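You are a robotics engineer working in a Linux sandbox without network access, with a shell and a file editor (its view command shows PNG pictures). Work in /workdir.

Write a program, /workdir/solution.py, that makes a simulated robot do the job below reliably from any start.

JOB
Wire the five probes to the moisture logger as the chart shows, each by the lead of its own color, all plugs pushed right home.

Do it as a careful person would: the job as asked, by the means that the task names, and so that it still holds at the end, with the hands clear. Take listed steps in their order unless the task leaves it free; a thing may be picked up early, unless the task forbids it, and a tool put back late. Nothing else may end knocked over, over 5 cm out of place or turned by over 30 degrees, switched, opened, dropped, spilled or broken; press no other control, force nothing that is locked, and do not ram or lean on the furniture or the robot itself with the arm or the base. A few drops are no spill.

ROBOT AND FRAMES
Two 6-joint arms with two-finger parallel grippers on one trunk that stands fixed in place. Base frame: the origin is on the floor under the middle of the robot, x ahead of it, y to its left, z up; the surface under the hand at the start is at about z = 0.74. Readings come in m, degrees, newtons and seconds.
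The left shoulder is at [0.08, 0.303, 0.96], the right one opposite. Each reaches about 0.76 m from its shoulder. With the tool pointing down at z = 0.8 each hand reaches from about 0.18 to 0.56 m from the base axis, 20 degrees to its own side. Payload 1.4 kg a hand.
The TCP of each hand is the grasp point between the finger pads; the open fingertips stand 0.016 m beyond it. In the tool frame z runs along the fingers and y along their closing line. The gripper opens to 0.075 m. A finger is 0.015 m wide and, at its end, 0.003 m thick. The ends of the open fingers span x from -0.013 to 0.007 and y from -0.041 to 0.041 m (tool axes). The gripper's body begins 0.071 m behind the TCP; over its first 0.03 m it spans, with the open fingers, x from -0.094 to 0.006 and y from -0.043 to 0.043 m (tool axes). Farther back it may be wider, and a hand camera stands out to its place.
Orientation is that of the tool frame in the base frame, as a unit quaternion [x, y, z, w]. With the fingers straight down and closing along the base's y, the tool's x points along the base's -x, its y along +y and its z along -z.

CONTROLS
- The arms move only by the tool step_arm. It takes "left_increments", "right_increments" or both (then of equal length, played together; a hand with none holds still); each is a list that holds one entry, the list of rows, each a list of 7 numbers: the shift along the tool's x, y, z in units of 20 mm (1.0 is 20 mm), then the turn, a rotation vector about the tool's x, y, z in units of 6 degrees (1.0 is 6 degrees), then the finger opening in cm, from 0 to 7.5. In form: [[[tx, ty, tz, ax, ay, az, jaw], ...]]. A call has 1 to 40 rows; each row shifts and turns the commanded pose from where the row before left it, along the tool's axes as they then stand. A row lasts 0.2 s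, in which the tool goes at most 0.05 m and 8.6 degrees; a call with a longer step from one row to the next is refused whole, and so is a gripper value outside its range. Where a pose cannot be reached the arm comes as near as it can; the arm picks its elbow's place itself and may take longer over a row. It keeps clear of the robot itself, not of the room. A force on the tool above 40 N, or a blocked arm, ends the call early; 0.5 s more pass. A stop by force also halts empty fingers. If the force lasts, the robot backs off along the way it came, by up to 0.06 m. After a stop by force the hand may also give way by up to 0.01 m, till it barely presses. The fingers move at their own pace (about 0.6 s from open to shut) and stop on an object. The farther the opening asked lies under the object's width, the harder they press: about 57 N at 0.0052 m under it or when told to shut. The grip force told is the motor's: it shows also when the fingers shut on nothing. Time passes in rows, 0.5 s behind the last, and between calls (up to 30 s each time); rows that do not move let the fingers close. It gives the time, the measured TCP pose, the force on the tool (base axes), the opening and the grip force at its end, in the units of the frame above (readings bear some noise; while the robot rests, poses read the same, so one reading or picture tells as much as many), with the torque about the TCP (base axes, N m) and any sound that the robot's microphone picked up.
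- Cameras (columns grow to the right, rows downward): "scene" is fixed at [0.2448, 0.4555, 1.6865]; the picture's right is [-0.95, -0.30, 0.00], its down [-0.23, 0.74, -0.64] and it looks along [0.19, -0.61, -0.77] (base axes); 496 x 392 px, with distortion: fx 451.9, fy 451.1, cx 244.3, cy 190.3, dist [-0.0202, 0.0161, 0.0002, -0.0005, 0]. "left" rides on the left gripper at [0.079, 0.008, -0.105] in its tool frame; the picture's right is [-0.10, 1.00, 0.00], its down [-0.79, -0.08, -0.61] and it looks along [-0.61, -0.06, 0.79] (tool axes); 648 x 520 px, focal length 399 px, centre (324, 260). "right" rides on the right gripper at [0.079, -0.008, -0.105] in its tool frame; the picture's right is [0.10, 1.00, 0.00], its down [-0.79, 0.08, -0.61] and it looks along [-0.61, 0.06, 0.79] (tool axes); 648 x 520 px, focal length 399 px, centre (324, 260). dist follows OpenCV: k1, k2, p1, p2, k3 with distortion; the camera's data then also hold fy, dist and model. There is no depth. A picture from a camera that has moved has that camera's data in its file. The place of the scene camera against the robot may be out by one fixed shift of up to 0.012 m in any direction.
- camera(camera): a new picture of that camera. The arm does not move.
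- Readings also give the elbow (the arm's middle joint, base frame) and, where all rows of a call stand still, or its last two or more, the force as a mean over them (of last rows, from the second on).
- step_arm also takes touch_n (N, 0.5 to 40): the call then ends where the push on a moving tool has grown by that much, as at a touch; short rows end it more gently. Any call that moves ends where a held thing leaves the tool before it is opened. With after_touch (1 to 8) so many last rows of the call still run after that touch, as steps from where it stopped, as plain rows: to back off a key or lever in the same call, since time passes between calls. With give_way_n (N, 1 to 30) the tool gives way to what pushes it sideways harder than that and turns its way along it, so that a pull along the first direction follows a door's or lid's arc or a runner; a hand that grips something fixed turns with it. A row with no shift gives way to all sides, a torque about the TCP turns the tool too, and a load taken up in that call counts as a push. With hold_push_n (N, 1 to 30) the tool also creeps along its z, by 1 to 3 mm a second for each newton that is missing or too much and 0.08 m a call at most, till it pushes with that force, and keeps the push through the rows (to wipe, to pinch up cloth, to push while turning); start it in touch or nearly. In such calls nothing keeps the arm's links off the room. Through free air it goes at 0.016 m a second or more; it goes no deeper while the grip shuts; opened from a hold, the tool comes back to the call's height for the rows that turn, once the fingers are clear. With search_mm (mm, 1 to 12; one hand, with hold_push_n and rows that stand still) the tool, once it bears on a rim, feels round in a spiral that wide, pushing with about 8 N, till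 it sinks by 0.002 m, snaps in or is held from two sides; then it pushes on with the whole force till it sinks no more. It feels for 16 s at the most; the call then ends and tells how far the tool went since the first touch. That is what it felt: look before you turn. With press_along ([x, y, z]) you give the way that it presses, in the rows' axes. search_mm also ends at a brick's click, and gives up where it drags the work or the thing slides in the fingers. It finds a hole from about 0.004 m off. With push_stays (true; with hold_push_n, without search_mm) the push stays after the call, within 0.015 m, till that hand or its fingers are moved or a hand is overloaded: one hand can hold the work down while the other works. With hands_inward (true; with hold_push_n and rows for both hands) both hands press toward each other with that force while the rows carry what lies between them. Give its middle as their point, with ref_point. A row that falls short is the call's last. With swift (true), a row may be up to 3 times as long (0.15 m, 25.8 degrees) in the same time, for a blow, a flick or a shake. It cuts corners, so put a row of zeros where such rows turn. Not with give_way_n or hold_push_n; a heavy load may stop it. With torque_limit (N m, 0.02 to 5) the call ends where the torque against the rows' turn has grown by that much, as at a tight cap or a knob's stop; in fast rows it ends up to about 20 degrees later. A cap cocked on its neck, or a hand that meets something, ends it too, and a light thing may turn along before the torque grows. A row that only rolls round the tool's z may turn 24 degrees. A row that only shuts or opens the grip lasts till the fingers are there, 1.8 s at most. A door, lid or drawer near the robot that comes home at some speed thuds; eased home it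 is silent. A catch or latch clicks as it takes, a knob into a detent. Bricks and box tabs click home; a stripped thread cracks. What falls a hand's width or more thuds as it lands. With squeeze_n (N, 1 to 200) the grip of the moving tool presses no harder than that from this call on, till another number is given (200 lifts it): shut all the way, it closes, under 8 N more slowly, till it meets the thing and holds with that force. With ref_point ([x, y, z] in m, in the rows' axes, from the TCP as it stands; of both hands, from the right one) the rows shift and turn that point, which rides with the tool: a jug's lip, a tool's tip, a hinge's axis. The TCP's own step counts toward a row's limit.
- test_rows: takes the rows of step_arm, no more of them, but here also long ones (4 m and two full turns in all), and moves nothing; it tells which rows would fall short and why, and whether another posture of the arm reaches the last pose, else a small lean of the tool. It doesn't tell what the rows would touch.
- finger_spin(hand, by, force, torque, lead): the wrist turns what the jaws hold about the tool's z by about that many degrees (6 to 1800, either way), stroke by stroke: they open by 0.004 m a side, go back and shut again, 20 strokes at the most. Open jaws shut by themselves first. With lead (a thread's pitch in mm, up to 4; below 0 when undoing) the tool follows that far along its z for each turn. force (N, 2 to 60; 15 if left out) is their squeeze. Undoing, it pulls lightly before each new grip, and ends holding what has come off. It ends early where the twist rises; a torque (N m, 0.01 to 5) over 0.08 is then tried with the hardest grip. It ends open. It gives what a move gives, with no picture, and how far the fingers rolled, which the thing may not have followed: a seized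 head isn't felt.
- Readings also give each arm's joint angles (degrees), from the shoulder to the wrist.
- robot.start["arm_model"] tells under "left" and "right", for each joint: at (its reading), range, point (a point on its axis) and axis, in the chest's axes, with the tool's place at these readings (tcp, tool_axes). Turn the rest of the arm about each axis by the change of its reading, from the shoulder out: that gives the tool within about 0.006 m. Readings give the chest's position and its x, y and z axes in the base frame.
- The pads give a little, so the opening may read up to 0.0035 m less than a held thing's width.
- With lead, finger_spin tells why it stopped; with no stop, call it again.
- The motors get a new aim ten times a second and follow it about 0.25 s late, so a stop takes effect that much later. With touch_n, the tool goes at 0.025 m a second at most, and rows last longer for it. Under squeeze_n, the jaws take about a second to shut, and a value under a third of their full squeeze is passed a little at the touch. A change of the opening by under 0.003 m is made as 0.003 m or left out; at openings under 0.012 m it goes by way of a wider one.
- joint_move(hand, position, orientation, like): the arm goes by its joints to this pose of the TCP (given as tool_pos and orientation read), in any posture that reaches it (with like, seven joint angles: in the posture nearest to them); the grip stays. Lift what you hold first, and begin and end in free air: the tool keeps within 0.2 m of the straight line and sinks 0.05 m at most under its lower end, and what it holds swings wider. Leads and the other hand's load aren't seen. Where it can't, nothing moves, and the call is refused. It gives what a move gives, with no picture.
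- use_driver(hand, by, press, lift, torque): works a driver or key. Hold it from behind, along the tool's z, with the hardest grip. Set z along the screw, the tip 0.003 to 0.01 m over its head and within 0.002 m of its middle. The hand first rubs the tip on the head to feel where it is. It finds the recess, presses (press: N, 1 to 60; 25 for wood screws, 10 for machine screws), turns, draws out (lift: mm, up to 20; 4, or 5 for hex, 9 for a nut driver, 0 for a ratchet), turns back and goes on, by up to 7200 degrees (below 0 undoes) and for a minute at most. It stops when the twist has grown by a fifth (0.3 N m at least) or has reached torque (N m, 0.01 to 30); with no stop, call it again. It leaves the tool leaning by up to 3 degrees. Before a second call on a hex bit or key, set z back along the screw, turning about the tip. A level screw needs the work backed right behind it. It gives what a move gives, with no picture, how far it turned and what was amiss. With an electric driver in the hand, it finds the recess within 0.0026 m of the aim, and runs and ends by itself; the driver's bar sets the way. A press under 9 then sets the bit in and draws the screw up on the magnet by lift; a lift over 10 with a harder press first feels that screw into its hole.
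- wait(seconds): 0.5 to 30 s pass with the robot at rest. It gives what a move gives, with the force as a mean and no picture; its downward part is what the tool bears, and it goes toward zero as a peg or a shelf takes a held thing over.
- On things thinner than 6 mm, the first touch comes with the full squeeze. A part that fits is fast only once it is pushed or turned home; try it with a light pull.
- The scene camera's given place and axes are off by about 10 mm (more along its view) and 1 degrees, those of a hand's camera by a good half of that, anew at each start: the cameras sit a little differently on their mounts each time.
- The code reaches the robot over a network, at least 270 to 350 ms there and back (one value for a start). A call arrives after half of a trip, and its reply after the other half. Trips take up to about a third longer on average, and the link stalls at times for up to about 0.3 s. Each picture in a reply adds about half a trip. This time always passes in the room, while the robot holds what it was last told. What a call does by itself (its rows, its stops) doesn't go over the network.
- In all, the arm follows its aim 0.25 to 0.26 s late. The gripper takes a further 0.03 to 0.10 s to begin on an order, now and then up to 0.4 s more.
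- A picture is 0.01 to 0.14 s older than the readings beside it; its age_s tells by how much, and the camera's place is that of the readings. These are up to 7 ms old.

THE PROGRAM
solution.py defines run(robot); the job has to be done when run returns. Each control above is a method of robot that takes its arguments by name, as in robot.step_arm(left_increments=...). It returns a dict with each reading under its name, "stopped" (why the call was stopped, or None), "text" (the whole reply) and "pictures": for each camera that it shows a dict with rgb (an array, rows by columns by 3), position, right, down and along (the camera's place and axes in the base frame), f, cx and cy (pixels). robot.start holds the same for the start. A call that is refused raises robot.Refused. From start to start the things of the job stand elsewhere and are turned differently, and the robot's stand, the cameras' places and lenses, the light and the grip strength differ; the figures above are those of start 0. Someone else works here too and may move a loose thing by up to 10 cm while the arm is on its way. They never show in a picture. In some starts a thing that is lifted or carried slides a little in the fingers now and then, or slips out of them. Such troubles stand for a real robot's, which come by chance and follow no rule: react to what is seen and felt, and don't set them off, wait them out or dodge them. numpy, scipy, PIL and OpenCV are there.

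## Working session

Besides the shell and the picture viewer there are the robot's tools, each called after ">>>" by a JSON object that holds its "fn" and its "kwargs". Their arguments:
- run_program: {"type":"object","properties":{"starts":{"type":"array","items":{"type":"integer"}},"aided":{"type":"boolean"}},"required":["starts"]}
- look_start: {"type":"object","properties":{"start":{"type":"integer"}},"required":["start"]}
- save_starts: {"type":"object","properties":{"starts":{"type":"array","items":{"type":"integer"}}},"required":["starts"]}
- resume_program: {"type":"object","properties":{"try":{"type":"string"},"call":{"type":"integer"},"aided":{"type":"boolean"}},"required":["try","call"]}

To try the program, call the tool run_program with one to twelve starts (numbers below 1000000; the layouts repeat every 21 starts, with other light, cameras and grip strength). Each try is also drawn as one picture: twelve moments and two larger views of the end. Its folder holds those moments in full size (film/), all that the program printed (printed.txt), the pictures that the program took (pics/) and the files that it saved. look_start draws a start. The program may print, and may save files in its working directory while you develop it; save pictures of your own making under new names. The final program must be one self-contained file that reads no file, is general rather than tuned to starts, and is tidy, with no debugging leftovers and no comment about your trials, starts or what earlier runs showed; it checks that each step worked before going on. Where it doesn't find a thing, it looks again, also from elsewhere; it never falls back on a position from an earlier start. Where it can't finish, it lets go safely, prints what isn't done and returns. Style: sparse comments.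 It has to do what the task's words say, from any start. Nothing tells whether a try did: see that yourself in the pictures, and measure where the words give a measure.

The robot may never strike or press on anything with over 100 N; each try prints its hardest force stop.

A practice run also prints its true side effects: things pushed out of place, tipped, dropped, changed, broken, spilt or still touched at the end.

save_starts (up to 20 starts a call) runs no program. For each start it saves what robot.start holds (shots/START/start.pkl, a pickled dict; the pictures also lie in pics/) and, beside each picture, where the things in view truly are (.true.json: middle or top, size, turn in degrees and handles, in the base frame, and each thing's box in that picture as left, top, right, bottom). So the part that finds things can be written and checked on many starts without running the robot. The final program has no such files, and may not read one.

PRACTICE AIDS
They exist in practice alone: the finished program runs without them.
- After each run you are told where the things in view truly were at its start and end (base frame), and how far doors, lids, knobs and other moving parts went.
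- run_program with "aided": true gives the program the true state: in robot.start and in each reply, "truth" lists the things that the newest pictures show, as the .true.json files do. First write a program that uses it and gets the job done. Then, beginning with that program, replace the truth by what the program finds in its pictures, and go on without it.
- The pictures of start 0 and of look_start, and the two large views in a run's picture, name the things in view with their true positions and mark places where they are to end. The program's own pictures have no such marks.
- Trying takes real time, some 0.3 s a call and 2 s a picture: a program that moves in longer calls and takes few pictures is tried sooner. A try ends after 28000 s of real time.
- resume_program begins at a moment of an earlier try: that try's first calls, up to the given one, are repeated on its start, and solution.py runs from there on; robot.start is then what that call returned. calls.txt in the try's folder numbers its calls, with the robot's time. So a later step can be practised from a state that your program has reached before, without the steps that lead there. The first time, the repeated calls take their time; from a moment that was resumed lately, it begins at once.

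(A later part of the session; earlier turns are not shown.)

```bash
cd /workdir && cat src/bench.py
```

```text
def outside(a, b):
    return np.hypot(np.maximum(a, 0), np.maximum(b, 0)) + np.minimum(np.maximum(a, b), 0)


class Bench:
    """Where the logger and the probes stand, and which plugs are in."""

    def __init__(self):
        self.logger = None
        self.sockets = {}
        self.block_yaw = 0.0
        self.wiring = {}
        self.seated = set()
        self.tried, self.doubted = [], []
        self.plugs = {colour: [] for colour in COLOURS}
        self.cords = {colour: np.zeros((0, 3)) for colour in COLOURS}
        self.places = {colour: [] for colour in COLOURS}
        self.ground = self.chart = self.lid_pattern = None

    def ports(self, logger=None):
        x, y, yaw = self.logger if logger is None else logger
        return np.array([x, y, PORT_Z]) + np.outer(np.arange(-2, 3) * PORT_PITCH, [np.cos(yaw), np.sin(yaw), 0])

    def set_ports(self, points):
        along = points[-1] - points[0]
        self.logger = np.r_[points.mean(axis=0)[:2], np.arctan2(along[1], along[0])]

    def boxes(self):
        """The logger and the wood block: middle, long axis, half length, half width, top."""
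        along = heading(np.degrees(self.logger[2]))
        boxes = [(flat(self.logger) - PORT_SETBACK * np.cross(UP, along), along, 0.12, 0.0425, PORT_Z)]
        if "green" in self.sockets:
            boxes.append((flat(self.sockets["green"]), heading(self.block_yaw), 0.07, 0.0475, PROBE_TOP))
        return boxes

    def lid(self, skew=0, margin=0):
        half = 0.126 + margin, 0.048 + margin
        return level_grid(at_height(self.logger, PORT_Z), np.degrees(self.logger[2]) + skew, half, 0.001)

    def posts(self):
        """All that is round: middle, radius, top."""
        posts = [(hole, 0.008, hole[2] + 0.042) for hole in (self.hole(*key) for key in self.seated)]
        for colour, socket in self.sockets.items():
            posts.append((socket, SOCKET_RADIUS, SOCKET_Z))
            if colour == "white":
                posts += [(socket, 0.029, PROBE_TOP), (socket, 0.052, TABLE + 0.008)]
            elif colour != "green":
                posts.append((socket, 0.05, PROBE_TOP))
        return posts

    def hole(self, colour, end):
        return self.sockets[colour] if end == "probe" else self.ports()[self.wiring[colour]]

    def anchor(self, colour):
        """The top of the one plug of this lead that is in, or None."""
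        return next((self.hole(*key) + 0.04 * UP for key in self.seated if key[0] == colour), None)

    def tug(self, colour, places):
        """The cost of the pull on the seated plug of a lead when the other is brought to these places."""
        span = lengths(flat(places - (places if self.anchor(colour) is None else self.anchor(colour))))
        return np.where(span < 0.38, 200 * np.maximum(span - 0.3, 0), np.inf)

    def expect(self, colour, *places):
        """Forget how a lead lay, and note where to look for it."""
        self.plugs[colour], self.cords[colour] = [], np.zeros((0, 3))
        self.places[colour] = [at_height(place, TABLE) for place in places]

    def lead_room(self, colour, points):
        """The distance of points from the other leads."""
        others = [c for c in COLOURS if c != colour]
        plugs = [centre + np.outer([-0.02, 0, 0.02], axis) for c in others for centre, axis in self.plugs[c]]
        return np.minimum(distances(points, [self.cords[c] for c in others]), distances(points, plugs) - 0.01)

    def clearance(self, points, chart=True):
        """The distance of points from the nearest thing on the table."""
        sides = [(lengths((points - middle)[..., :2]) - radius, top) for middle, radius, top in self.posts()]
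        for middle, along, long, wide, top in self.boxes():
            a, b = abs((points - middle) @ along) - long, abs((points - middle) @ np.cross(UP, along)) - wide
            sides.append((outside(a, b), top))
        room = np.min([outside(side, points[..., 2] - top) for side, top in sides], axis=0)
        if chart and self.chart is not None:
            room = np.minimum(room, self.mapped(self.chart, points) + 0.3 * (points[..., 2] - TABLE))
        return room

    def litter_room(self, points, but):
        """The level distance of each set of points from the loose plugs, leaving out the plug at the given place."""
        room = np.ones(len(points))
        for centre, axis in itertools.chain(*self.plugs.values()):
            offset = points - centre
            gap = outside(abs(offset @ axis) - 0.018, abs(offset @ np.cross(UP, axis)) - PLUG_RADIUS).min(axis=1)
            room = np.where(lengths(but - centre) > 0.006, np.minimum(room, gap), room)
        return room

    def walls(self):
        """Places at the foot of upright faces to lever a pin against, the way into the face, and how little they are liked."""
        for light, (middle, along, long, wide, _) in enumerate(self.boxes()):
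            across = np.cross(UP, along)
            for normal, depth, side, half in ((along, long, across, wide), (across, wide, along, min(long, 0.105))):
                half -= 0.015 + 0.012 * light
                for sign, shift, skew in itertools.product((-1, 1), np.linspace(-half, half, 7), (0, 15, -15)):
                    yield (middle + sign * depth * normal + shift * side + TABLE * UP, turn(UP * np.radians(skew)) @ normal * -sign,
                           5 * light + 35 * abs(shift) + abs(skew) / 6)
        for colour, socket in self.sockets.items():
            for angle in range(0, 360, 15) if colour not in ("green", "white") else ():
                yield at_height(socket, TABLE) + 0.05 * heading(angle), -heading(angle), 2

    def in_sight(self, view, points):
        """Whether nothing stands between the camera and these points."""
        rise = (view.origin - points) / (view.origin[2] - points[..., 2:])
        seen = np.min([self.clearance(points + rise * h, False) for h in (0.006, 0.02, 0.035, 0.045, 0.06)], axis=0) > 0
        if self.chart is not None:
            seen &= (self.mapped(self.chart, points) > 0) & (self.mapped(self.ground, points) > -0.012)
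        return seen

    @staticmethod
    def mapped(grid, points):
        return sample(grid, (points[..., 1::-1] - MAP_CORNER[::-1]) / MAP_CELL)

    def footing(self, points):
        """How much free table there is round these points."""
        return np.minimum(self.clearance(points), self.mapped(self.ground, points))

    def note(self, view):
        """Bring the places of the probes and the logger up to date with a picture."""
        for colour, uv in find_sockets(view):
            socket = view.on_plane(uv, SOCKET_Z)
            if (colour, "probe") not in self.seated and norm(socket - view.origin) < 0.4:
                if colour not in self.sockets or 0.01 < norm(socket - self.sockets[colour]) < 0.13:
                    log('  SOCKET MOVED', view.n, colour, socket * 1000)
                    self.sockets[colour] = socket
        self.track_logger(view)

    def shown(self, view, points):
        return view.shows(points) & self.in_sight(view, points) & (lengths(points - view.origin) < 0.42)

    def track_logger(self, view):
        """Find the lid's print in a picture and follow the logger if it has moved. False if it is not found."""
        def fit(skew, reach):
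            return (*match(pattern(view, self.lid(skew, reach)), self.lid_pattern), skew)

        if view.shows(self.lid()).mean() < 0.2 or norm(view.origin - self.ports()[2]) > 0.45:
            return False
        score, shift, skew = fit(0, 0.008)
        log('  lid', view.n, round(float(score), 2), shift, 'share', view.shows(self.lid()).mean().round(2))
        if score < 0.44:
            score, shift, skew = max((fit(skew, 0.14) for skew in range(-30, 31, 3)), key=lambda f: f[0] - abs(f[2]) / 300)
            log('  lid wide', round(float(score), 2), shift, skew)
        if score > 0.44 and (skew or norm(shift) > 6):
            yaw = self.logger[2] + np.radians(skew)
            self.logger = np.r_[self.logger[:2] + (turn(UP * yaw) @ np.r_[shift, 0])[:2] / 1000, yaw]
            log('  LOGGER MOVED', self.logger * 1000)
        return score > 0.44

    def map_table(self, views):
        """Distances to the table's rim and to the foot of the chart, and how the wood block is turned."""
        points = np.dstack(np.meshgrid(*(np.arange(n) * MAP_CELL + c for n, c in zip(MAP_SIZE, MAP_CORNER)),
                                       [TABLE], indexing="ij"))
        bare = np.any([view.shows(points) & (sample(view.table, view.project(points)) > 0.5) for view in views], axis=0)
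        disc = cv2.getStructuringElement(cv2.MORPH_ELLIPSE, (9, 9))
        room = self.clearance(points, False)
        top = cv2.morphologyEx(np.uint8(bare | (room < 0.015)), cv2.MORPH_OPEN, np.ones((3, 3)))
        top = cv2.morphologyEx(top, cv2.MORPH_CLOSE, disc)
        behind = points[..., 0] > self.logger[0] + 0.12
        top[behind & (room < 0.06)] = 1
        labels = cv2.connectedComponents(top)[1]
        top = labels == np.median(labels[room < 0])

        def distance(mask):
            inner, outer = (cv2.distanceTransform(np.uint8(m), cv2.DIST_L2, 5) for m in (mask, ~mask))
            return (inner - outer) * MAP_CELL

        self.ground = distance(top)
        self.chart = distance(top | (points[..., 0] < self.logger[0] + 0.22) | (abs(points[..., 1] - self.logger[1]) > 0.4))
        self.turn_block(views)

    def turn_block(self, views):
        if "green" not in self.sockets:
            return
        rim = np.array([(a * 0.066, b * 0.0435, 0) for a in np.linspace(-1, 1, 13) for b in np.linspace(-1, 1, 9)
                        if max(abs(a), abs(b)) == 1])
        yaws = np.arange(0, 180, 1.5)
        points = at_height(self.sockets["green"], PROBE_TOP) + rim @ turns(UP, np.radians(yaws)).transpose(0, 2, 1)
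        misses = sum(np.sum(view.shows(points) & (sample(view.shade("wood"), view.project(points)) < 0), axis=1)
                     for view in views if view.shows(self.sockets["green"]))
        if np.ndim(misses):
            self.block_yaw = yaws[sum(np.roll(misses, k) * (6 - abs(k)) for k in range(-5, 6)).argmin()]

    def guess_sockets(self, sights):
        middle = self.ports()[2]
        for colour in COLOURS:
            points = np.reshape([view.on_plane(uv, SOCKET_Z) for view, _, sockets, _ in sights
                                 for c, uv in sockets if c == colour], (-1, 3))
            points = points[(lengths(points - middle) < 0.5) & (abs(points[:, 0] - middle[0]) < 0.26)]
            if len(points):
                close = lengths(points[:, None] - points) < 0.04
                self.sockets[colour] = np.median(points[close[close.sum(axis=1).argmax()]], axis=0)

    def calibrate(self, arms, tips, sights, loose):
        """Fit the errors of the arms and cameras together with the places of the ports, sockets and plugs."""
        things = [(c, "socket", socket) for c, socket in self.sockets.items()]
        things += [(c, "plug", centre) for c, plugs in self.plugs.items() for centre, _ in plugs]
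        places = np.array([place for _, _, place in things]).reshape(-1, 3)
        marks = []
        for view, rings, sockets, plugs in sights:
            seen = []
            for kind, found, reach in (("socket", sockets, 0.05 if loose else 0.015), ("plug", plugs, 0.02)):
                for colour, uv in found:
                    gaps = [(norm(view.on_plane(uv, place[2]) - place), k) for k, (*name, place) in enumerate(things)
                            if name == [colour, kind]]
                    if gaps and min(gaps)[0] < reach:
                        seen.append((5 + min(gaps)[1], uv))
            points = view.on_plane(rings, PORT_Z)
            row = row_of_ports(points)
            if row is not None:
                seen += enumerate(rings[row])
            elif not loose:
                gaps = lengths(points[:, None] - self.ports())
                seen += [(gap.argmin(), uv) for gap, uv in zip(gaps, rings) if gap.min() < 0.012]
            if seen:
                marks.append((view, [k for k, _ in seen], np.array([uv for _, uv in seen])))
        errors = np.r_[np.radians([1, 1, 1, 2, 1.5, 3]), [0.01] * 3, np.radians([0.7] * 3), 0.008, 0.004, 0.003]
        spread = np.r_[errors, errors, 0.1, 0.1, 0.3, [0.1] * 2 * len(places)]
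        prior = np.r_[np.zeros(30), self.logger, places[:, :2].ravel()]

        @functools.lru_cache(4)
        def cameras(arm, _):
            return {view: arm.eye(*arm.pose(view.q)) for view, _, _ in marks if view.arm is arm}

        def misses(x):
            arms[0].errors, arms[1].errors, self.logger, places[:, :2] = x[:15], x[15:30], x[30:33], x[33:].reshape(-1, 2)
            points, out = np.vstack([self.ports(), places]), [(x - prior) / spread]
            for view, which, uv in marks:
                view.origin, view.axes = cameras(view.arm, view.arm.errors.tobytes())[view]
                out.append((view.project(points[which]) - uv).ravel())
            for view, uv in tips:
                view.origin, view.axes = view.arm.eye(np.zeros(3), np.eye(3))
                out.append((view.project(FINGERTIPS) - uv).ravel())
            return np.concatenate(out)

        fit = least_squares(misses, np.r_[arms[0].errors, arms[1].errors, prior[30:]], x_scale=spread,
                            loss="soft_l1" if loose else "cauchy", f_scale=2.0, max_nfev=25)
        left = misses(fit.x)[len(prior):]
        self.sockets = dict(zip(self.sockets, places))
        for view, *_ in sights:
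            view.place()
        log('calibrated', len(left), np.median(abs(left)).round(2), np.mean(abs(left) > 3).round(2), self.logger * 1000, {c: s[:2] * 1000 for c, s in self.sockets.items()})
        for arm in arms: log(arm.side, np.degrees(arm.errors[:6]), arm.errors[6:9] * 1000, np.degrees(arm.errors[9:12]), arm.errors[12:] * 1000)
```

```bash
cd /workdir && cat src/plan.py
```

```text
def hand_points():
    """Points on the shut fingers, the gripper's body and the camera (tool axes), and the finger each moves with."""
    z, flank, thick = np.array(FINGER[::-1]).T
    points = []
    for h in np.linspace(0.016, -0.054, 8):
        back = np.interp(h, z, flank)
        points += [(x, sign * np.interp(h, z, thick), h, sign)
                   for x in np.linspace(0.007, back, 2 - int(back / 0.02)) for sign in (-1, 1)]
    points += itertools.product(np.linspace(-0.094, 0.006, 6), np.linspace(-0.05, 0.05, 6), (-0.062, -0.1), [0])
    points += [(x, y, z, 0) for x, z in ((0.03, -0.085), (0.055, -0.088), (0.08, -0.09), (0.1, -0.1), (0.108, -0.125))
               for y in (-0.028, -0.01, 0.01, 0.028)]
    return np.array(points)[:, :3], np.outer(np.array(points)[:, 3], [0, 0.5, 0])


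HAND, HAND_OPENS = hand_points()


def hand_at(p, R, opening):
    return p[..., None, :] + (HAND + np.multiply.outer(opening, HAND_OPENS)) @ np.swapaxes(R, -1, -2)


def hand_room(bench, points):
    return np.minimum(bench.clearance(points).min(axis=-1), points[..., HAND[:, 2] < -0.02, 2].min(axis=-1) - TABLE)


def grasp_pose(centre, axis, radius, tilt):
    """The pose that pinches a level rod with the fingertips down on what it lies on."""
    R = np.stack([axis, np.cross(axis, UP), 0 * axis - UP], axis=-1) @ tilt
    corners = np.array([(x, y * (radius + 0.003), 0.016) for x in (-0.004, 0.007) for y in (-1, 1)])
    up = R[..., 2, :]
    depth = (radius + (up @ corners.T).min(axis=-1)) / up[..., 2]
    return centre - depth[..., None] * R[..., 2], R


def one_rod(centre, axis):
    return centre[None], axis[None], np.zeros(1)


def batches(costs, possible, size):
    """The indices of the possible choices, the cheapest first, in parts of that size."""
    order = np.argsort(costs)
    order = order[possible[order]][:40 * size]
    return [order[k:k + size] for k in range(0, len(order), size)]


def plan_grasp(arm, bench, rods, radius, angles):
    """The cheapest grasp of one of the rods (middles, axes, costs) at one of the angles (skew, lean, pitch, cost)."""
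    centres, axes, costs = (np.repeat(part, len(angles), axis=0) for part in rods)
    tilts = np.tile(Rot.from_euler("ZXY", angles[:, :3], degrees=True).as_matrix(), (len(rods[0]), 1, 1))
    p, R = grasp_pose(centres, axes, radius, tilts)
    above = p - HOVER * R[..., 2]
    margin = np.minimum(arm.margin(p, R), arm.margin(above, R))
    costs = costs + np.tile(angles[:, 3], len(rods[0])) + 0.3 * np.maximum(10 - margin, 0)
    costs += sum(20 * (lengths(centres - centre) < 0.02) for centre in bench.tried)
    best = Grasp(np.inf)
    for part in batches(costs, margin > 2, 100):
        if costs[part[0]] > best.cost:
            break
        for spare, penalty in ((0.018, 0), (0.011, 2)):
            skew = np.arctan2(abs(tilts[part, 0, 1]), abs(tilts[part, 1, 1]))
            opening = np.minimum((2 * radius + spare + 0.01 * np.sin(skew)) / np.cos(skew), 0.055)
            low = hand_at(p[part] + 0.005 * UP * (radius == CORD_RADIUS), R[part], opening)
            room = np.minimum(hand_room(bench, low), hand_room(bench, hand_at(above[part], R[part], opening)))
            room = np.minimum(room, bench.litter_room(low[:, :8], centres[part]) + 0.002)
            total = np.where(room > 0.002, costs[part] + penalty + 600 * np.maximum(0.012 - room, 0), np.inf)
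            if total.min() < best.cost:
                k = part[total.argmin()]
                best = Grasp(total.min(), arm, centres[k], axes[k], radius, tilts[k], opening[total.argmin()], angles, k // len(angles))
    return best


def pivot_path(wall, held, goal, overlap, angles):
    """Poses that carry the pinch up and toward a wall, round the pin's tip, till the plug has these angles to the fingers.

    wall holds the place of the tip, the way into the wall and how far the hand leans at first, once or for many walls.
    """
    tip, inward, first = wall
    share = np.reshape((held - np.array(angles)) / (held - goal + 3), (-1,) + (1,) * np.ndim(tip))
    lean = np.radians(first + (goal - 8 - first) * np.minimum(share, 1))
    slope = lean + np.radians(90 - held + share * (held - goal + 3))
    x, z = inward * np.cos(lean) - UP * np.sin(lean), -UP * np.cos(lean) - inward * np.sin(lean)
    R = np.stack([x, np.cross(z, x), z], axis=-1)
    pinch = inward * (overlap * np.minimum(0.3 + 5 * share, 1) - LEVER * np.cos(slope)) + UP * (0.005 * share + LEVER * np.sin(slope))
    return tip + pinch - R @ PINCH, R


def plan_pivot(arm, bench, colour, held, goal, start):
    """The cheapest wall at which a plug, held at that angle to the fingers, can be levered round to the goal."""
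    styles = ((0, 0.009), (9, 0.009), (18, 0.009), (9, 0.019), (18, 0.019))
    feet, inward, costs, flatter, height = (np.array(part) for part in zip(*(
        wall + style for wall, style in itertools.product(bench.walls(), styles))))
    walls = feet + np.outer(height, UP), inward, (max(held - 60, goal - 8) - flatter)[:, None]
    costs += flatter / 7 + 150 * (height - 0.009) + 15 * lengths(flat(feet - start)) + bench.tug(colour, feet)
    costs += 200 * shortfall(bench.lead_room(colour, feet - 0.02 * inward), 0.02)
    p, R = pivot_path(walls, held, goal, 0, np.linspace(held, goal - 3, 4))
    p, R = np.vstack([p, p[[0, 3]] - 0.025 * inward + [[0 * UP], [0.05 * UP]]]), R[[0, 1, 2, 3, 0, 3]]
    margin = arm.margin(p.reshape(-1, 3), R.reshape(-1, 3, 3)).reshape(len(p), -1).min(axis=0)
    costs += 0.3 * shortfall(margin, 10)
    best = np.inf, None
    for part in batches(costs, margin > 3, 30):
        if costs[part[0]] >= best[0]:
            break
        room = bench.clearance(hand_at(p[:, part], R[:, part], 0.013))
        room = np.min([room[..., HAND[:, 2] < -0.02].min(axis=(0, 2)), room[4].min(axis=1),
                       bench.clearance(walls[0][part] - 0.05 * inward[part]) - 0.02], axis=0)
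        total = np.where(room > 0.002, costs[part] + 400 * shortfall(room, 0.01), np.inf)
        if total.min() < best[0]:
            best = total.min(), [item[part[total.argmin()]] for item in walls]
    return best


def plan_seat(arm, bench, hole, plug, trail):
    """The cost and the axes of the best way to hold a plug (tip and axis in the tool's axes) upright over a hole."""
    upright = frame(-UP, unit(arm.base - flat(hole))) @ frame(plug[1], np.array([1.0, 0, 0])).T
    rolls = np.arange(-100, 101, 10)
    R = turns(UP, np.radians(rolls)) @ upright
    p = hole - R @ plug[0]
    margin = np.minimum(arm.margin(p + 0.025 * UP, R), arm.margin(p - 0.04 * UP, R))
    room = bench.clearance(hand_at(p - PIN_LENGTH * UP, R, 0.024)[:, HAND[:, 2] < -0.02]).min(axis=-1)
    costs = abs(rolls) / 60 + 2 * (1 + R[:, :, 0] @ trail) + 0.3 * np.maximum(15 - margin, 0) + 300 * np.maximum(0.02 - room, 0)
    costs[(margin < 2) | (room < 0.002)] = np.inf
    return costs.min(), R[costs.argmin()]


def held_at(angle):
    """The tip and the axis, in the tool's axes, of a plug that points so many degrees away from the fingers."""
    axis = turn([0, np.radians(angle), 0]) @ UP
    return PINCH + (LEVER - 0.002) * axis, axis


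def gripped(grasp):
    return held_at(np.sign(grasp.tilt[0, 0]) * np.degrees(np.arccos(grasp.tilt[0, 2])))


def grasp_angles(skews, leans, pitches, lean_scale, pin_first=False):
    """Rows of skew, lean, pitch and cost. Fingers that both lean and point back reach only the top of a rod."""
    angles = np.array(list(itertools.product(skews, leans, pitches)), float)
    skew, lean, pitch = angles.T
    slant = abs(np.sin(np.radians(skew)))
    costs = (3 + abs(lean) / 2) * slant + 6 * slant ** 2 + (lean / lean_scale) ** 2 + 20 * ((abs(lean) > 8) & (pitch < -12))
    return np.column_stack([angles, costs + (abs(pitch - 15) / 10 + shortfall(pitch, 0) / 2 if pin_first else abs(pitch) / 15)])


SKEWS = np.array([0, 18, -18, 36, -36, 52, -52])
CORD_ANGLES = grasp_angles(np.r_[SKEWS, SKEWS + 180], (0, 8, -8, 15, -15), (0, 12, -12, 24, -24, -36), 8)
PLUG_ANGLES = grasp_angles(np.r_[SKEWS, SKEWS + 180], (0, 8, -8, 16, -16, 24, -24), (0, 12, -12, 24, -24, -33, 31), 12)
PIN_FIRST_ANGLES = grasp_angles((0, 12, -12, 24, -24, 36, -36), (0, 6, -6, 12, -12), (-15, -8, 0, 8, 15, 22), 6, True)


def roll_of(arm):
    p, R = arm.pose()
    return roll_to(arm, p, turn(np.cross(-UP, R[:, 2])).T @ R[:, 0])


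def roll_to(arm, p, toward):
    """The roll, within the wrist's range, that turns the camera from the base's side to that side."""
    inward = unit(arm.base - flat(p))
    return np.clip(np.arctan2(np.cross(inward, toward)[2], inward @ toward), -1.88, 1.88)


def hanging_pose(arm, p, roll):
    """The pose at p, or nearer to the base if need be, that leans away from the base no more than it must."""
    inward = unit(arm.base - flat(p))
    R = turns(np.cross(UP, inward), np.radians(np.arange(121))) @ frame(-UP, turn(UP * roll) @ inward)
    for back in np.arange(0, 0.3, 0.01):
        margin = arm.margin(p + back * inward, R)
        if margin.max() > 4:
            break
    return p + back * inward, R[np.minimum(margin, 12).argmax()]


def glide(arm, start, end, count):
    """Hanging poses from one point and roll to another, starting and ending gently."""
    shares = 0.5 - 0.5 * np.cos(np.linspace(0, np.pi, count + 1)[1:])
    return [hanging_pose(arm, x[:3], x[3]) for x in np.r_[start] + np.outer(shares, np.r_[end] - np.r_[start])]


def dangling(arm, point, roll, plug):
    """The hanging pose at which the cord of a held plug comes down from that point."""
    return hanging_pose(arm, point + 0.06 * flat(hanging_pose(arm, point, roll)[1] @ plug[1]), roll)


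def overreach(arm, points):
    return 200 * np.maximum(lengths(points - arm.kin.point[1]) - 0.71, 0)


def lanes(bench, length, gaps, skews, straights=(1,)):
    """Lines of points that lead away from the logger's ends; after a straight part they bend away from the robot."""
    middle, along = bench.boxes()[0][:2]
    back = np.cross(UP, along)
    sign, gap, shift, skew, straight = np.array(list(itertools.product(
        (-1, 1), gaps, np.linspace(-0.06, 0.06, 9), skews, straights))).T[..., None, None]
    bend = np.radians(skew) + np.clip((np.arange(0, length, LANE_STEP)[:, None] - straight) / 0.07, 0, 1.7)
    steps = LANE_STEP * (sign * np.cos(bend) * along + np.sin(bend) * back)
    tips = middle + sign * (0.12 + gap) * along + shift * back + TABLE * UP
    return tips + np.cumsum(steps, axis=1) - steps


def pick_costs(centres, axes, seats):
    """How awkward it is to plug in plugs that lie about so. seats tells for each arm how awkward all but the grasp is."""
    costs = 0
    for near in axes @ turns(UP, np.radians([-18, 0, 18])):
        options = []
        for skew in SKEWS[:5]:
            pose = grasp_pose(centres + 0.015 * near, near, PLUG_RADIUS, Rot.from_euler("ZY", (skew, 10), degrees=True).as_matrix())
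            options += [min(seat, 30) + abs(skew) / 10 + np.clip(10 - arm.margin(*pose), 0, 16) for arm, seat in seats.items()]
        costs += np.min(options, axis=0) / 3
    return costs


def spot_costs(bench, colour, lines, seats):
    """How bad a place the start of each line is for the pin of a plug."""
    tips, outs, beds = lines[:, 0], (lines[:, 1] - lines[:, 0]) / LANE_STEP, (lines[:, :2] + lines[:, 1:3]) / 2
    costs = pick_costs(tips + LEVER * outs + PLUG_RADIUS * UP, -outs, seats)
    costs += 300 * shortfall(bench.footing(beds).min(axis=1), 0.06)
    costs += 400 * shortfall(bench.lead_room(colour, beds).min(axis=1), 0.035)
    return costs + 30 * lengths(flat(tips - bench.hole(colour, "port"))) + 15 * lengths(flat(tips - bench.hole(colour, "probe")))


def resting_pose(arm, bench, line, plug):
    """The pose and the roll that put a held plug, or else a cord, down at the start of a line; None if there are none."""
    out = unit(line[1] - line[0])
    toward = np.cross(UP, out) * np.sign(out[1]) if plug is None else -out * np.sign(plug[1][0])
    place = line[0] + LEVER * out + 0.02 * UP
    roll = roll_to(arm, place, toward)
    p, R = hanging_pose(arm, place, roll)
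    if plug is not None:
        ends = np.array([plug[0], plug[0] - 0.014 * plug[1], plug[0] - 0.045 * plug[1], [0, 0, 0.016]]) @ R[2]
        p[2] = TABLE - np.min(ends - [0, 0.005, 0.005, 0.001])
    if (norm(flat(p - place)) < 0.005 and R[:, 0] @ toward > 0.7 and arm.margin(np.array([p, p + 0.08 * UP]), R).min() > 2
            and hand_room(bench, hand_at(p, R, 0.024)) > 0.004):
        return (p, R), roll
    return None


def plan_place(arm, bench, colour, plug, seats):
    """The best way to put the loose plug of a lead down beside the logger, its cord running back to the seated one."""
    lines = lanes(bench, 0.125, (0.08, 0.11, 0.14, 0.18, 0.22, 0.26), range(-180, 180, 20))
    back = flat(bench.anchor(colour) - lines[:, 1])
    bend = np.arccos(np.clip(np.sum(back * (lines[:, 1] - lines[:, 0]), axis=1) / lengths(back) / LANE_STEP, -1, 1))
    costs = spot_costs(bench, colour, lines, seats) + 60 * shortfall(bench.mapped(bench.ground, lines[:, 3:]).min(axis=1), 0.11)
    costs += bench.tug(colour, lines[:, 2]) + 80 * shortfall(lengths(back), 0.23) + 3 * bend ** 2
    best = Lay(np.inf)
    for k in np.argsort(costs)[:400]:
        if costs[k] >= best.cost:
            break
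        rest = resting_pose(arm, bench, lines[k], plug)
        if rest and costs[k] + 30 * (1 + rest[0][1][2, 2]) < best.cost:
            best = Lay(costs[k] + 30 * (1 + rest[0][1][2, 2]), [rest[0]], rest[1], lines[k, :2])
    return best


def plan_lay(arm, bench, colour, plug, seats):
    """The best way to lay out a whole lead that hangs by one plug, or else by its cord, along the table's front."""
    lines = lanes(bench, LEAD_LENGTH, (0.04, 0.06, 0.09), (-12, 0, 12), (0.2, 0.26, 0.32, 0.38, 0.44))
    slopes = lines + np.outer(LANE_STEP * np.arange(lines.shape[1]) - 0.045, UP)
    costs = spot_costs(bench, colour, lines, seats) + overreach(arm, slopes).max(axis=1) / 2
    for weight, room, wanted in ((300, bench.mapped(bench.ground, lines), 0.08), (200, bench.clearance(lines[:, 3:]), 0.04),
                                 (200, bench.lead_room(colour, lines), 0.04)):
        costs += weight * shortfall(room.min(axis=1), wanted + 0.03 * (plug is None))
    for k in np.argsort(costs)[:200]:
        rest = resting_pose(arm, bench, lines[k], plug)
        if rest:
            pose, roll = rest
            poses = [hanging_pose(arm, p, roll) if plug is None else dangling(arm, p, roll, plug) for p in slopes[k, :3:-1]]
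            return Lay(costs[k], poses + [pose], roll, lines[k])
    return Lay(np.inf)


def beds(bench, colour, end, seats):
    """Lines round one hole of a lead on which its other plug may come to rest: their costs, points and ways out."""
    outs = circle(1.0, 180)
    lines = at_height(bench.hole(colour, end), TABLE) + np.linspace(0.27, 0.42, 6)[:, None] * outs[:, None]
    room = np.minimum(bench.clearance(lines), bench.mapped(bench.ground, lines) - 0.01)
    costs = 300 * shortfall(room.min(axis=1), 0.08) + 400 * shortfall(bench.lead_room(colour, lines).min(axis=1), 0.04)
    costs += 50 * np.maximum(lines[:, 3, 0] - bench.logger[0] - 0.05, 0) + pick_costs(lines[:, 1] + PLUG_RADIUS * UP, outs, seats)
    costs += sum(1.5 * (outs @ unit(flat(bench.hole(*key) - bench.hole(colour, end))) > 0.9) for key in bench.seated)
    return costs + 5 * lengths(flat(lines[:, 3] - bench.hole(colour, other(end)))), lines, outs


def plan_trail(arm, bench, colour, end, plug, seats):
    """The best way to bring a lead that hangs by one plug down to that plug's hole, the rest trailing on the table."""
    costs, lines, outs = beds(bench, colour, end, seats)
    costs += overreach(arm, lines[:, -1] + 0.45 * UP)
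    k, hole = costs.argmin(), bench.hole(colour, end)
    roll = roll_to(arm, hole, -outs[k])
    poses = [dangling(arm, p, roll, plug) for p in np.linspace(lines[k, -1] + 0.45 * UP, hole + 0.12 * UP, 14)]
    return Lay(costs[k], poses, roll, lines[k])


def plan_draw(arm, bench, colour, end, way, side, seats):
    """The best way to lay out the loose plug of a lead whose other plug is in, with the cord held so far from that.

    The loose end leaves the fingers on that side of the tool's x.
    """
    best, foot = Lay(np.inf), at_height(bench.anchor(colour), TABLE)
    for cost, line, out in sorted(zip(*beds(bench, colour, other(end), seats)), key=lambda bed: bed[0])[:40]:
        place = foot + (way - 0.11) * out + 0.035 * UP
        roll = roll_to(arm, place, side * out)
        p, R = hanging_pose(arm, place, roll)
        while hand_room(bench, hand_at(p, R, 0.024)) < 0.01:
            p = p + 0.01 * UP
        cost += 100 * norm(p - place) + 30 * (1 + R[2, 2])
        if cost < best.cost:
            best = Lay(cost, [hanging_pose(arm, foot + (way - 0.06) * out + 0.15 * UP, roll), (p, R)], roll, line)
    return best


def cord_rods(bench, cord, axes, way, others, best_way):
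    """Where a traced cord may be pinched: level rods that point along it, their costs, and the way to each."""
    offsets, further = cord - cord[:, None], way - way[:, None]
    near = lengths(offsets) < 0.02
    sense = np.sum(near * further * np.sum(offsets * axes[:, None], axis=2), axis=1)
    level = flat(axes) * np.where(sense < 0, -1, 1)[:, None]
    room = np.minimum(bench.clearance(cord), cord[:, 2] - TABLE)
    centres = cord - np.outer(np.minimum(room - CORD_RADIUS, 0.012), UP)
    costs = 80 * abs(way - best_way) + 15 * axes[:, 2] ** 2 + 15 * np.any(near & (abs(further) > 0.06), axis=1)
    costs += 1500 * shortfall(distances(centres, others), 0.025) + 3 * (centres[:, 2] > TABLE + 0.008)
    some = np.unique(np.rint(cord / 0.015), axis=0, return_index=True)[1]
    return (centres[some], level[some] / lengths(level[some])[:, None], costs[some]), way[some]


def sliding_poses(arm, bench, tips):
    """The cost and the poses that lead the shut fingertips through these points, leaning no more than they must."""
    leans, best = np.arange(0, 46, 3), (np.inf, None)
    for roll in np.radians([-100, -60, 0, 60, 100]):
        poses = []
        for tip in tips:
            inward = unit(arm.base - flat(tip))
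            R = turns(np.cross(UP, inward), np.radians(leans)) @ frame(-UP, turn(UP * roll) @ inward)
            p = tip - R @ FINGERTIPS.mean(axis=0)
            reached = np.minimum(arm.margin(p, R), arm.margin(p + 0.03 * UP, R)) > 4
            if reached.any():
                poses.append((p[reached.argmax()], R[reached.argmax()]))
        if len(poses) == len(tips):
            room = min(hand_room(bench, hand_at(p, R, 0.0)) for p, R in poses)
            cost = 20 * (1 + poses[0][1][2, 2]) + 400 * max(0.015 - room, 0)
            if room > 0.005 and cost < best[0]:
                best = cost, poses
    return best


def plan_drag(arm, bench, cord, axes, way):
    """The best way to hook a cord with the shut fingers and to drag it over the table to where it can be grasped."""
    def trouble(points):
        return 150 * np.maximum(lengths(flat(points - arm.base)) - 0.52, 0) + 200 * shortfall(bench.footing(points), 0.06)

    some = np.unique(np.rint(cord / 0.02), axis=0, return_index=True)[1]
    some = some[(cord[some, 2] < TABLE + 0.008) & (abs(way[some] - way.max() / 2) < way.max() / 2 - 0.03)]
    node, angle, length = np.reshape(list(itertools.product(some, range(24), (0.05, 0.08, 0.11))), (-1, 3)).T
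    points, toward = at_height(cord[node.astype(int)], TABLE + 0.002), circle(1.0, 24)[angle.astype(int)]
    square = abs(np.cross(axes[node.astype(int)], toward)[:, 2])
    paths = np.linspace(points - toward * 0.02 / np.maximum(square, 0.7)[:, None], points + toward * length[:, None], 6, axis=1)
    costs = trouble(paths[:, -1]) + 10 * (1 - square) + sum(5 * (lengths(points - place) < 0.03) for place in bench.tried)
    possible = (square > 0.7) & (bench.footing(paths).min(axis=1) > 0.018) & (trouble(paths[:, -1]) < trouble(points) - 4)
    best = Lay(np.inf)
    for k, in batches(costs, possible, 1):
        cost, poses = sliding_poses(arm, bench, paths[k]) if costs[k] < best.cost else (np.inf, None)
        if costs[k] + cost < best.cost:
            best = Lay(costs[k] + cost, poses, None, np.array([points[k], paths[k, -1]]))
    return best
```

```bash
cd /workdir && sed -n 1,330p src/job.py
```

```text
class Unfinished(Exception):
    pass


class Job:
    def __init__(self, robot):
        self.robot = robot
        self.arms = [Arm(robot, side) for side in ("left", "right")]
        self.bench = Bench()
        self.busy = None

    def park(self, arm):
        outward = heading(60 * arm.sign)
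        p = arm.base + 0.3 * outward + 1.05 * UP
        arm.travel(p, arm.upright(p, -outward, 25))

    def use(self, arm):
        if self.busy not in (None, arm):
            self.park(self.busy)
            arm.settle()
        self.busy = arm
        return arm

    def nearest(self, point):
        return min(self.arms, key=lambda arm: norm(arm.base - flat(point)) - 0.06 * (arm is self.busy))

    def glance(self, target, distance=0.3, roll=0, arm=None):
        """A picture from above the target, or None if no arm gets there."""
        arm = arm or self.nearest(target)
        inward = unit(arm.base - flat(target))
        for lean, extra in sorted(itertools.product(range(0, 55, 6), range(-100, 101, 20)),
                                  key=lambda c: c[0] + abs(c[1]) / 2):
            R = arm.upright(target, turn(UP * np.radians(roll + extra)) @ inward, lean)
            eye, axes = arm.eye(np.zeros(3), R)
            sight = axes @ unit([0, -0.3, 1])
            p = target - sight * max(distance, (0.9 + eye[2] - target[2]) / max(-sight[2], 0.3)) - eye
            if arm.margin(p, R) > 4:
                arm.jaw = 7.5
                self.use(arm).travel(p, R)
                return arm.look()
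        return None

    def survey(self):
        """Find the logger, the probes, the table's rim and the leads, and calibrate both arms on the way."""
        bench, sights, tips = self.bench, [], []

        def note(view):
            if view is not None:
                sights.append((view, find_rings(view), find_sockets(view), []))

        self.use(self.arms[1])
        for arm in self.arms:
            for bearing, radius, lean in ((50, 0.3, 3), (30, 0.42, 10), (0, 0.42, 10), (0, 0.23, 0),
                                          (-40, 0.29, 3), (-32, 0.42, 10)):
                outward = heading(bearing * arm.sign)
                p = arm.base + radius * outward + UP
                self.use(arm).travel(p, arm.upright(p, -outward, lean))
                note(arm.look())
        for attempt in range(6):
            points = max((view.on_plane(rings, PORT_Z) for view, rings, *_ in sights[::-1]),
                         key=lambda points: len(points) + 10 * (row_of_ports(points) is not None))
            if row_of_ports(points) is not None:
                bench.set_ports(points[row_of_ports(points)])
                break
            if len(points):
                note(self.glance(np.median(points, axis=0), 0.36, (0, 40, -40)[attempt % 3]))
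        else:
            raise Unfinished("the logger was not found")
        ports = bench.ports()
        main = self.nearest(ports[2])
        for arm in sorted(self.arms, key=lambda arm: arm is main):
            if arm is main:
                shots = [(ports[0], 0.24, 70), (ports[1], 0.22, 10), (ports[2] + [0.06, 0, 0], 0.32, 0),
                         (ports[3], 0.22, -20), (ports[4], 0.24, -75)]
            else:
                end = ports[0 if arm.sign > 0 else 4]
                shots = [(end + [0.05, 0, 0], 0.3, 50), (end, 0.28, 0), (end + [0.1, 0.1 * arm.sign, 0], 0.28, -60)]
            for shot in [(ports[2] + [0.1, 0.48 * arm.sign, 0], 0.38, 0)] + shots:
                note(self.glance(*shot, arm))
            own = [view for view, *_ in sights if view.arm is arm]
            pixels = find_fingertips(own)
            if pixels is not None:
                tips.append((own[0], pixels))
        bench.guess_sockets(sights)
        for loose in (True, False):
            bench.calibrate(self.arms, tips, sights, loose)
        views = [view for view, *_ in sights]
        bench.map_table(views)
        for colour in COLOURS:
            bench.plugs[colour] = merge_plugs(views, colour, bench)
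            for view, _, _, plugs in sights:
                plugs += [(colour, view.project(centre)) for centre, *_ in find_plugs(view, colour, bench)]
        bench.calibrate(self.arms, tips, sights, False)
        bench.map_table(views)
        lid = bench.lid()
        bench.lid_pattern = pattern(max(views, key=lambda view: view.shows(lid).mean() - norm(view.origin - ports[2]) / 2), lid)
        for colour in COLOURS:
            bench.plugs[colour] = merge_plugs(views, colour, bench)
            bench.cords[colour] = trace_cord(find_cord(views, colour, bench, TABLE + 0.009, 0.6), None)[0]
            bench.places[colour] = [centre for centre, _ in bench.plugs[colour]] or list(bench.cords[colour][::50])
        for view in views:
            bench.note(view)
        self.study_chart(main)

    def study_chart(self, arm):
        for aside, lean in itertools.product((0, 0.15, -0.15, 0.3, -0.3), (38, 46)):
            outward = unit(flat(self.bench.ports()[2]) + [0.4, aside, 0] - arm.base)
            p = arm.base + 0.36 * outward + 1.05 * UP
            arm.jaw = 0
            self.use(arm).travel(p, arm.upright(p, -outward, lean))
            self.bench.wiring = read_chart(arm.look())
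            if self.bench.wiring:
                return
        raise Unfinished("the chart could not be read")

    def inspect(self, target, distance=0.3, rolls=(0,)):
        views = list(filter(None, (self.glance(target, distance, roll) for roll in rolls)))
        for view in views:
            self.bench.note(view)
        return views

    def spot_plugs(self, colour, views):
        bench = self.bench
        bench.plugs[colour] = merge_plugs(views, colour, bench)[:2 if bench.anchor(colour) is None else 1]
        bench.places[colour] = [centre for centre, _ in bench.plugs[colour]] or bench.places[colour]
        log('located', colour, *[str(c * 1000) + str(a[:2] * 100) for c, a in bench.plugs[colour]], len(views), 'views', views and true_all(views[0], colour, self))
        return views

    def locate(self, colour):
        """Look for the loose plugs of a lead where they are expected."""
        views = []
        for target in self.bench.places[colour]:
            if not any(self.bench.shown(view, target + circle(0.04, 8)).mean() > 0.7 for view in views):
                views += self.inspect(target)
        return self.spot_plugs(colour, views)

    def traced(self, colour, views):
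        """A cord's points, directions and ways; a loose lead is first taken to lie flat on the table."""
        anchor = self.bench.anchor(colour)
        for top, least in ((TABLE + 0.009, 0.6), (0.93, 1.0))[anchor is not None:]:
            cord, axes, way = trace_cord(find_cord(views, colour, self.bench, top, least), anchor)
            if way.max(initial=0) > 0.25:
                break
        return cord, axes, way

    def search(self, colour):
        """Follow the cord of a lead in pictures from three sides: from where it is expected, else all over the table."""
        bench, views, visited = self.bench, [], []
        anchor, known, middle = bench.anchor(colour), bench.places[colour], at_height(bench.ports()[2], TABLE)
        if anchor is None:
            grid = [middle + [x, y, 0] for x in (0, 0.27) for y in np.arange(-0.5, 0.51, 0.25)]
            targets = known + sorted(grid, key=lambda place: norm(place - (known + [middle])[0]))
        else:
            targets = [anchor + 0.25 * (place - anchor) for place in known[:1]] + [anchor] + known + list(anchor + circle(0.15, 4))
        while targets and (anchor is None or len(views) < 9):
            target = targets.pop(0)
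            if distances(flat(target), visited) < 0.08:
                continue
            visited.append(flat(target))
            first = self.inspect(target, 0.38)
            if first and cord_mask(first[0], colour).sum() > 150:
                views = views[-6:] + first + self.inspect(target, 0.38, (80, -80))
                cord, _, way = self.traced(colour, views)
                log('  traced', colour, [view.n for view in views], len(way), way.max(initial=0).round(2))
                if way.max(initial=0) > (0.25 if anchor is None else 0.38):
                    break
                targets[:0] = cord[np.argsort(way)[-1:]]
        return self.spot_plugs(colour, views)

    def seat_costs(self, colour, end):
        """For each arm: the cost of plugging into that hole, and the best angle between the plug and the fingers."""
        hole = self.bench.hole(colour, end)
        return {arm: min((plan_seat(arm, self.bench, hole, held_at(angle - 4), heading(0))[0] + (angle - 19) ** 2 / 30, angle)
                         for angle in range(22, 44, 3)) for arm in self.arms}

    def seats(self, colour, end):
        """For each arm: the usual cost of standing a plug up and plugging it into that hole."""
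        hole = self.bench.hole(colour, end)
        return {arm: cost + (plan_pivot(arm, self.bench, colour, 78, goal, hole)[0] if cost < np.inf else 0)
                for arm, (cost, goal) in self.seat_costs(colour, end).items()}

    def plan_plugging(self, colour, end):
        """The best way to pick up a plug of a lead and to stand it up for that hole: extra cost, grasp and angle."""
        bench, best = self.bench, (np.inf, None, None)
        usual = min(*self.seats(colour, end).values(), 30)
        for arm, (seat, goal) in self.seat_costs(colour, end).items():
            for centre, axis in bench.plugs[colour]:
                grasp = plan_grasp(arm, bench, one_rod(centre, axis), PLUG_RADIUS, PIN_FIRST_ANGLES)
                cost = seat + grasp.cost - usual
                if cost < best[0]:
                    cost += plan_pivot(arm, bench, colour, angle_of(gripped(grasp)), goal, centre)[0]
                    log('    option', arm.side, centre * 1000, 'seat', round(seat, 1), goal, 'grasp', round(grasp.cost, 1), 'usual', round(usual, 1), 'extra', round(cost, 1))
                    if cost < best[0]:
                        best = cost, grasp, goal
        return best

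    def plan_put_down(self, arm, colour, end, plug):
        plan = plan_lay if self.bench.anchor(colour) is None else plan_place
        return plan(arm, self.bench, colour, plug, self.seats(colour, end))

    def plan_by_plug(self, colour, end):
        """The best grasp of a plug for moving a lead."""
        best = np.inf, Grasp(np.inf)
        for arm, (centre, axis) in itertools.product(self.arms, self.bench.plugs[colour]):
            grasp = plan_grasp(arm, self.bench, one_rod(centre, axis), PLUG_RADIUS, PLUG_ANGLES)
            if grasp.cost < best[0]:
                cost = grasp.cost + self.plan_put_down(arm, colour, end, gripped(grasp)).cost
                log('  by plug', arm.side, centre * 1000, *np.round([grasp.cost, cost], 1))
                if cost < best[0]:
                    best = cost, grasp
        return best[1]

    def plan_by_cord(self, colour, end, views, traced):
        """The best grasp of the cord for moving a lead, the way along the cord to it, and how to lay the lead out."""
        bench, anchor, best = self.bench, self.bench.anchor(colour), (np.inf, Grasp(np.inf), None, None)
        others = [find_cord(views, c, bench) for c in COLOURS if c != colour]
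        rods, ways = cord_rods(bench, *traced, others, traced[2].max() / 2 if anchor is None else 0.34)
        for arm in self.arms:
            grasp = plan_grasp(arm, bench, rods, CORD_RADIUS, CORD_ANGLES)
            if grasp.arm:
                lay = (self.plan_put_down(arm, colour, end, None) if anchor is None else
                       plan_draw(arm, bench, colour, end, ways[grasp.which], np.sign(grasp.tilt[0, 0]), self.seats(colour, end)))
                log('  by cord', arm.side, grasp.centre * 1000, *np.round([grasp.cost, lay.cost, ways[grasp.which]], 2))
                if grasp.cost + lay.cost < best[0]:
                    best = grasp.cost + lay.cost, grasp, ways[grasp.which], lay
        return best[1:]

    def sight_rod(self, view, colour, grasp, cord):
        """The middle and the axis of the plug or the piece of cord that is about to be grasped, or None."""
        if grasp.radius == CORD_RADIUS:
            across = np.cross(UP, grasp.axis)
            shift = cord_shift(view, colour, grasp.centre + cord, across)
            return None if shift is None else (grasp.centre + shift * across, grasp.axis)
        seen = [plug[:2] for plug in find_plugs(view, colour, self.bench)
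                if plug[1] @ grasp.axis > 0.7 and norm(plug[0] - grasp.centre) < 0.02]
        return min(seen, key=lambda plug: norm(plug[0] - grasp.centre), default=None)

    def approach(self, grasp, colour):
        """Come down over a plug or a cord, looking at it twice. Gives the grasp as it then stands, or None."""
        bench, arm, cord = self.bench, self.use(grasp.arm), self.bench.cords[colour] - grasp.centre
        doubts, tries = (sum(norm(place - grasp.centre) < 0.015 for place in places) for places in (bench.doubted, bench.tried))
        arm.settle()
        for gap, go in ((HOVER, arm.travel), (0.024, arm.move)):
            p, R = grasp_pose(grasp.centre, grasp.axis, grasp.radius, grasp.tilt)
            arm.jaw = 100 * grasp.opening
            go(p - gap * R[:, 2], R)
            view = arm.look()
            seen = self.sight_rod(view, colour, grasp, cord[lengths(cord - 0.006 * UP) < 0.02])
            log('  seen', view.n, seen and ((seen[0] - grasp.centre) * 1000, seen[1][:2] * 100))
            if seen:
                grasp = grasp._replace(centre=seen[0], axis=seen[1])
            if gap == HOVER and not (seen or doubts) and view.shows(grasp.centre + np.outer([-0.022, 0, 0.022], grasp.axis)).all():
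                bench.doubted.append(grasp.centre)
                return None
            if gap == HOVER and grasp.radius == PLUG_RADIUS and tries < 2 and crowding(view, grasp.centre, grasp.axis) > 0.16:
                log('! crowded')
                bench.tried.append(grasp.centre)
                return None
            if arm.margin(*grasp_pose(grasp.centre, grasp.axis, grasp.radius, grasp.tilt)) < -1:
                again = plan_grasp(arm, self.bench, one_rod(grasp.centre, grasp.axis), grasp.radius, grasp.angles)
                log('! replan', round(again.cost, 1))
                if again.arm is None or again.tilt[0, 0] * grasp.tilt[0, 0] < 0:
                    bench.tried.append(grasp.centre)
                    return None
                grasp = again
        return grasp

    def pinch(self, grasp):
        """Set the fingers down round a plug or a cord, shut them and lift it. False if they then hold nothing."""
        arm, plug = grasp.arm, grasp.radius == PLUG_RADIUS
        p, R = grasp_pose(grasp.centre, grasp.axis, grasp.radius, grasp.tilt)
        p = p + (0.008 * abs(grasp.tilt[0, 1]) - 0.002) * grasp.axis * plug
        arm.move(p - 0.014 * R[:, 2], R, rest=1)
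        if norm(np.cross(arm.pose()[0] - p, R[:, 2])) > 0.002:
            arm.inch(arm.joints(p - 0.012 * R[:, 2], R) - arm.q - arm.slack, 2)
        arm.move(p - 0.004 * UP, R, 0.006)
        if arm.pose()[0][2] < p[2] - 0.002:
            arm.move(p - 0.01 * UP, R, 0.006, 1)
        for _ in range(3 if grasp.centre[2] < TABLE + 0.008 else 0):
            if arm.rise(-0.004 - 0.004 * (abs(R[2, 1]) > 0.2)) > -0.002:
                break
        log('  off', R.T @ (arm.pose()[0] - p) * 1000)
        arm.grip(0, squeeze_n=20)
        arm.grip(0, 2, squeeze_n=200 if plug else 8)
        if arm.holds(grasp.radius):
            arm.move(p - (HOVER if plug else 0.02) * R[:, 2], R, 0.015)
        log('  holds', arm.holds(grasp.radius), arm.opening)
        return arm.holds(grasp.radius)

    def pick_up(self, planned, colour):
        """Take a lead by a plug or by its cord. Gives the grasp as it was made, or None."""
        log('grasp', planned.arm.side, planned.radius, planned.centre * 1000, 'cost', round(planned.cost, 1), Rot.from_matrix(planned.tilt).as_euler('ZXY', degrees=True), planned.opening)
        bench, grasp = self.bench, self.approach(planned, colour)
        if grasp and self.pinch(grasp):
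            bench.expect(colour, *bench.places[colour])
            grasp.arm.tether = bench.anchor(colour)
            return grasp
        if grasp:
            bench.tried.append(planned.centre)
            self.let_go(grasp.arm)
        return None

    def let_go(self, arm):
        arm.held = arm.tether = None
        arm.grip(2.4)
        p, R = arm.pose()
        arm.move(p + 0.05 * UP, R, 0.012, 0)

    def leave(self, arm, colour, places):
        """Let go of a lead, which is to lie at these places, or else somewhere under the hand."""
        self.bench.expect(colour, *([arm.tip()] + self.bench.places[colour][:2] if places is None else places))
        self.let_go(arm)

    def convey(self, arm, radius, *stages):
        """Follow lists of poses one after the other. False as soon as the lead is lost."""
        for poses in stages:
            arm.follow([pose for a, b in zip([arm.pose()] + poses, poses) for pose in arm.line(a, b, 0.022)], 4)
            if not arm.holds(radius):
                log('! LOST')
                return False
        return True

    def hoist(self, arm, radius, lay):
        """Lift a loose lead till it hangs clear of everything, swing it over and let it down."""
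        p, first = arm.pose()[0] + 0.08 * UP, lay.poses[0][0]
        top, over = (hanging_pose(arm, at_height(point, HOIST_Z), lay.roll)[0] for point in (p, first))
        log('hoist', lay.line[0] * 1000, lay.line[-1] * 1000, round(lay.cost, 1), np.degrees([roll_of(arm), lay.roll]))
        return self.convey(arm, radius, glide(arm, (p, roll_of(arm)), (at_height(p, HOIST_Z), lay.roll), 16),
```

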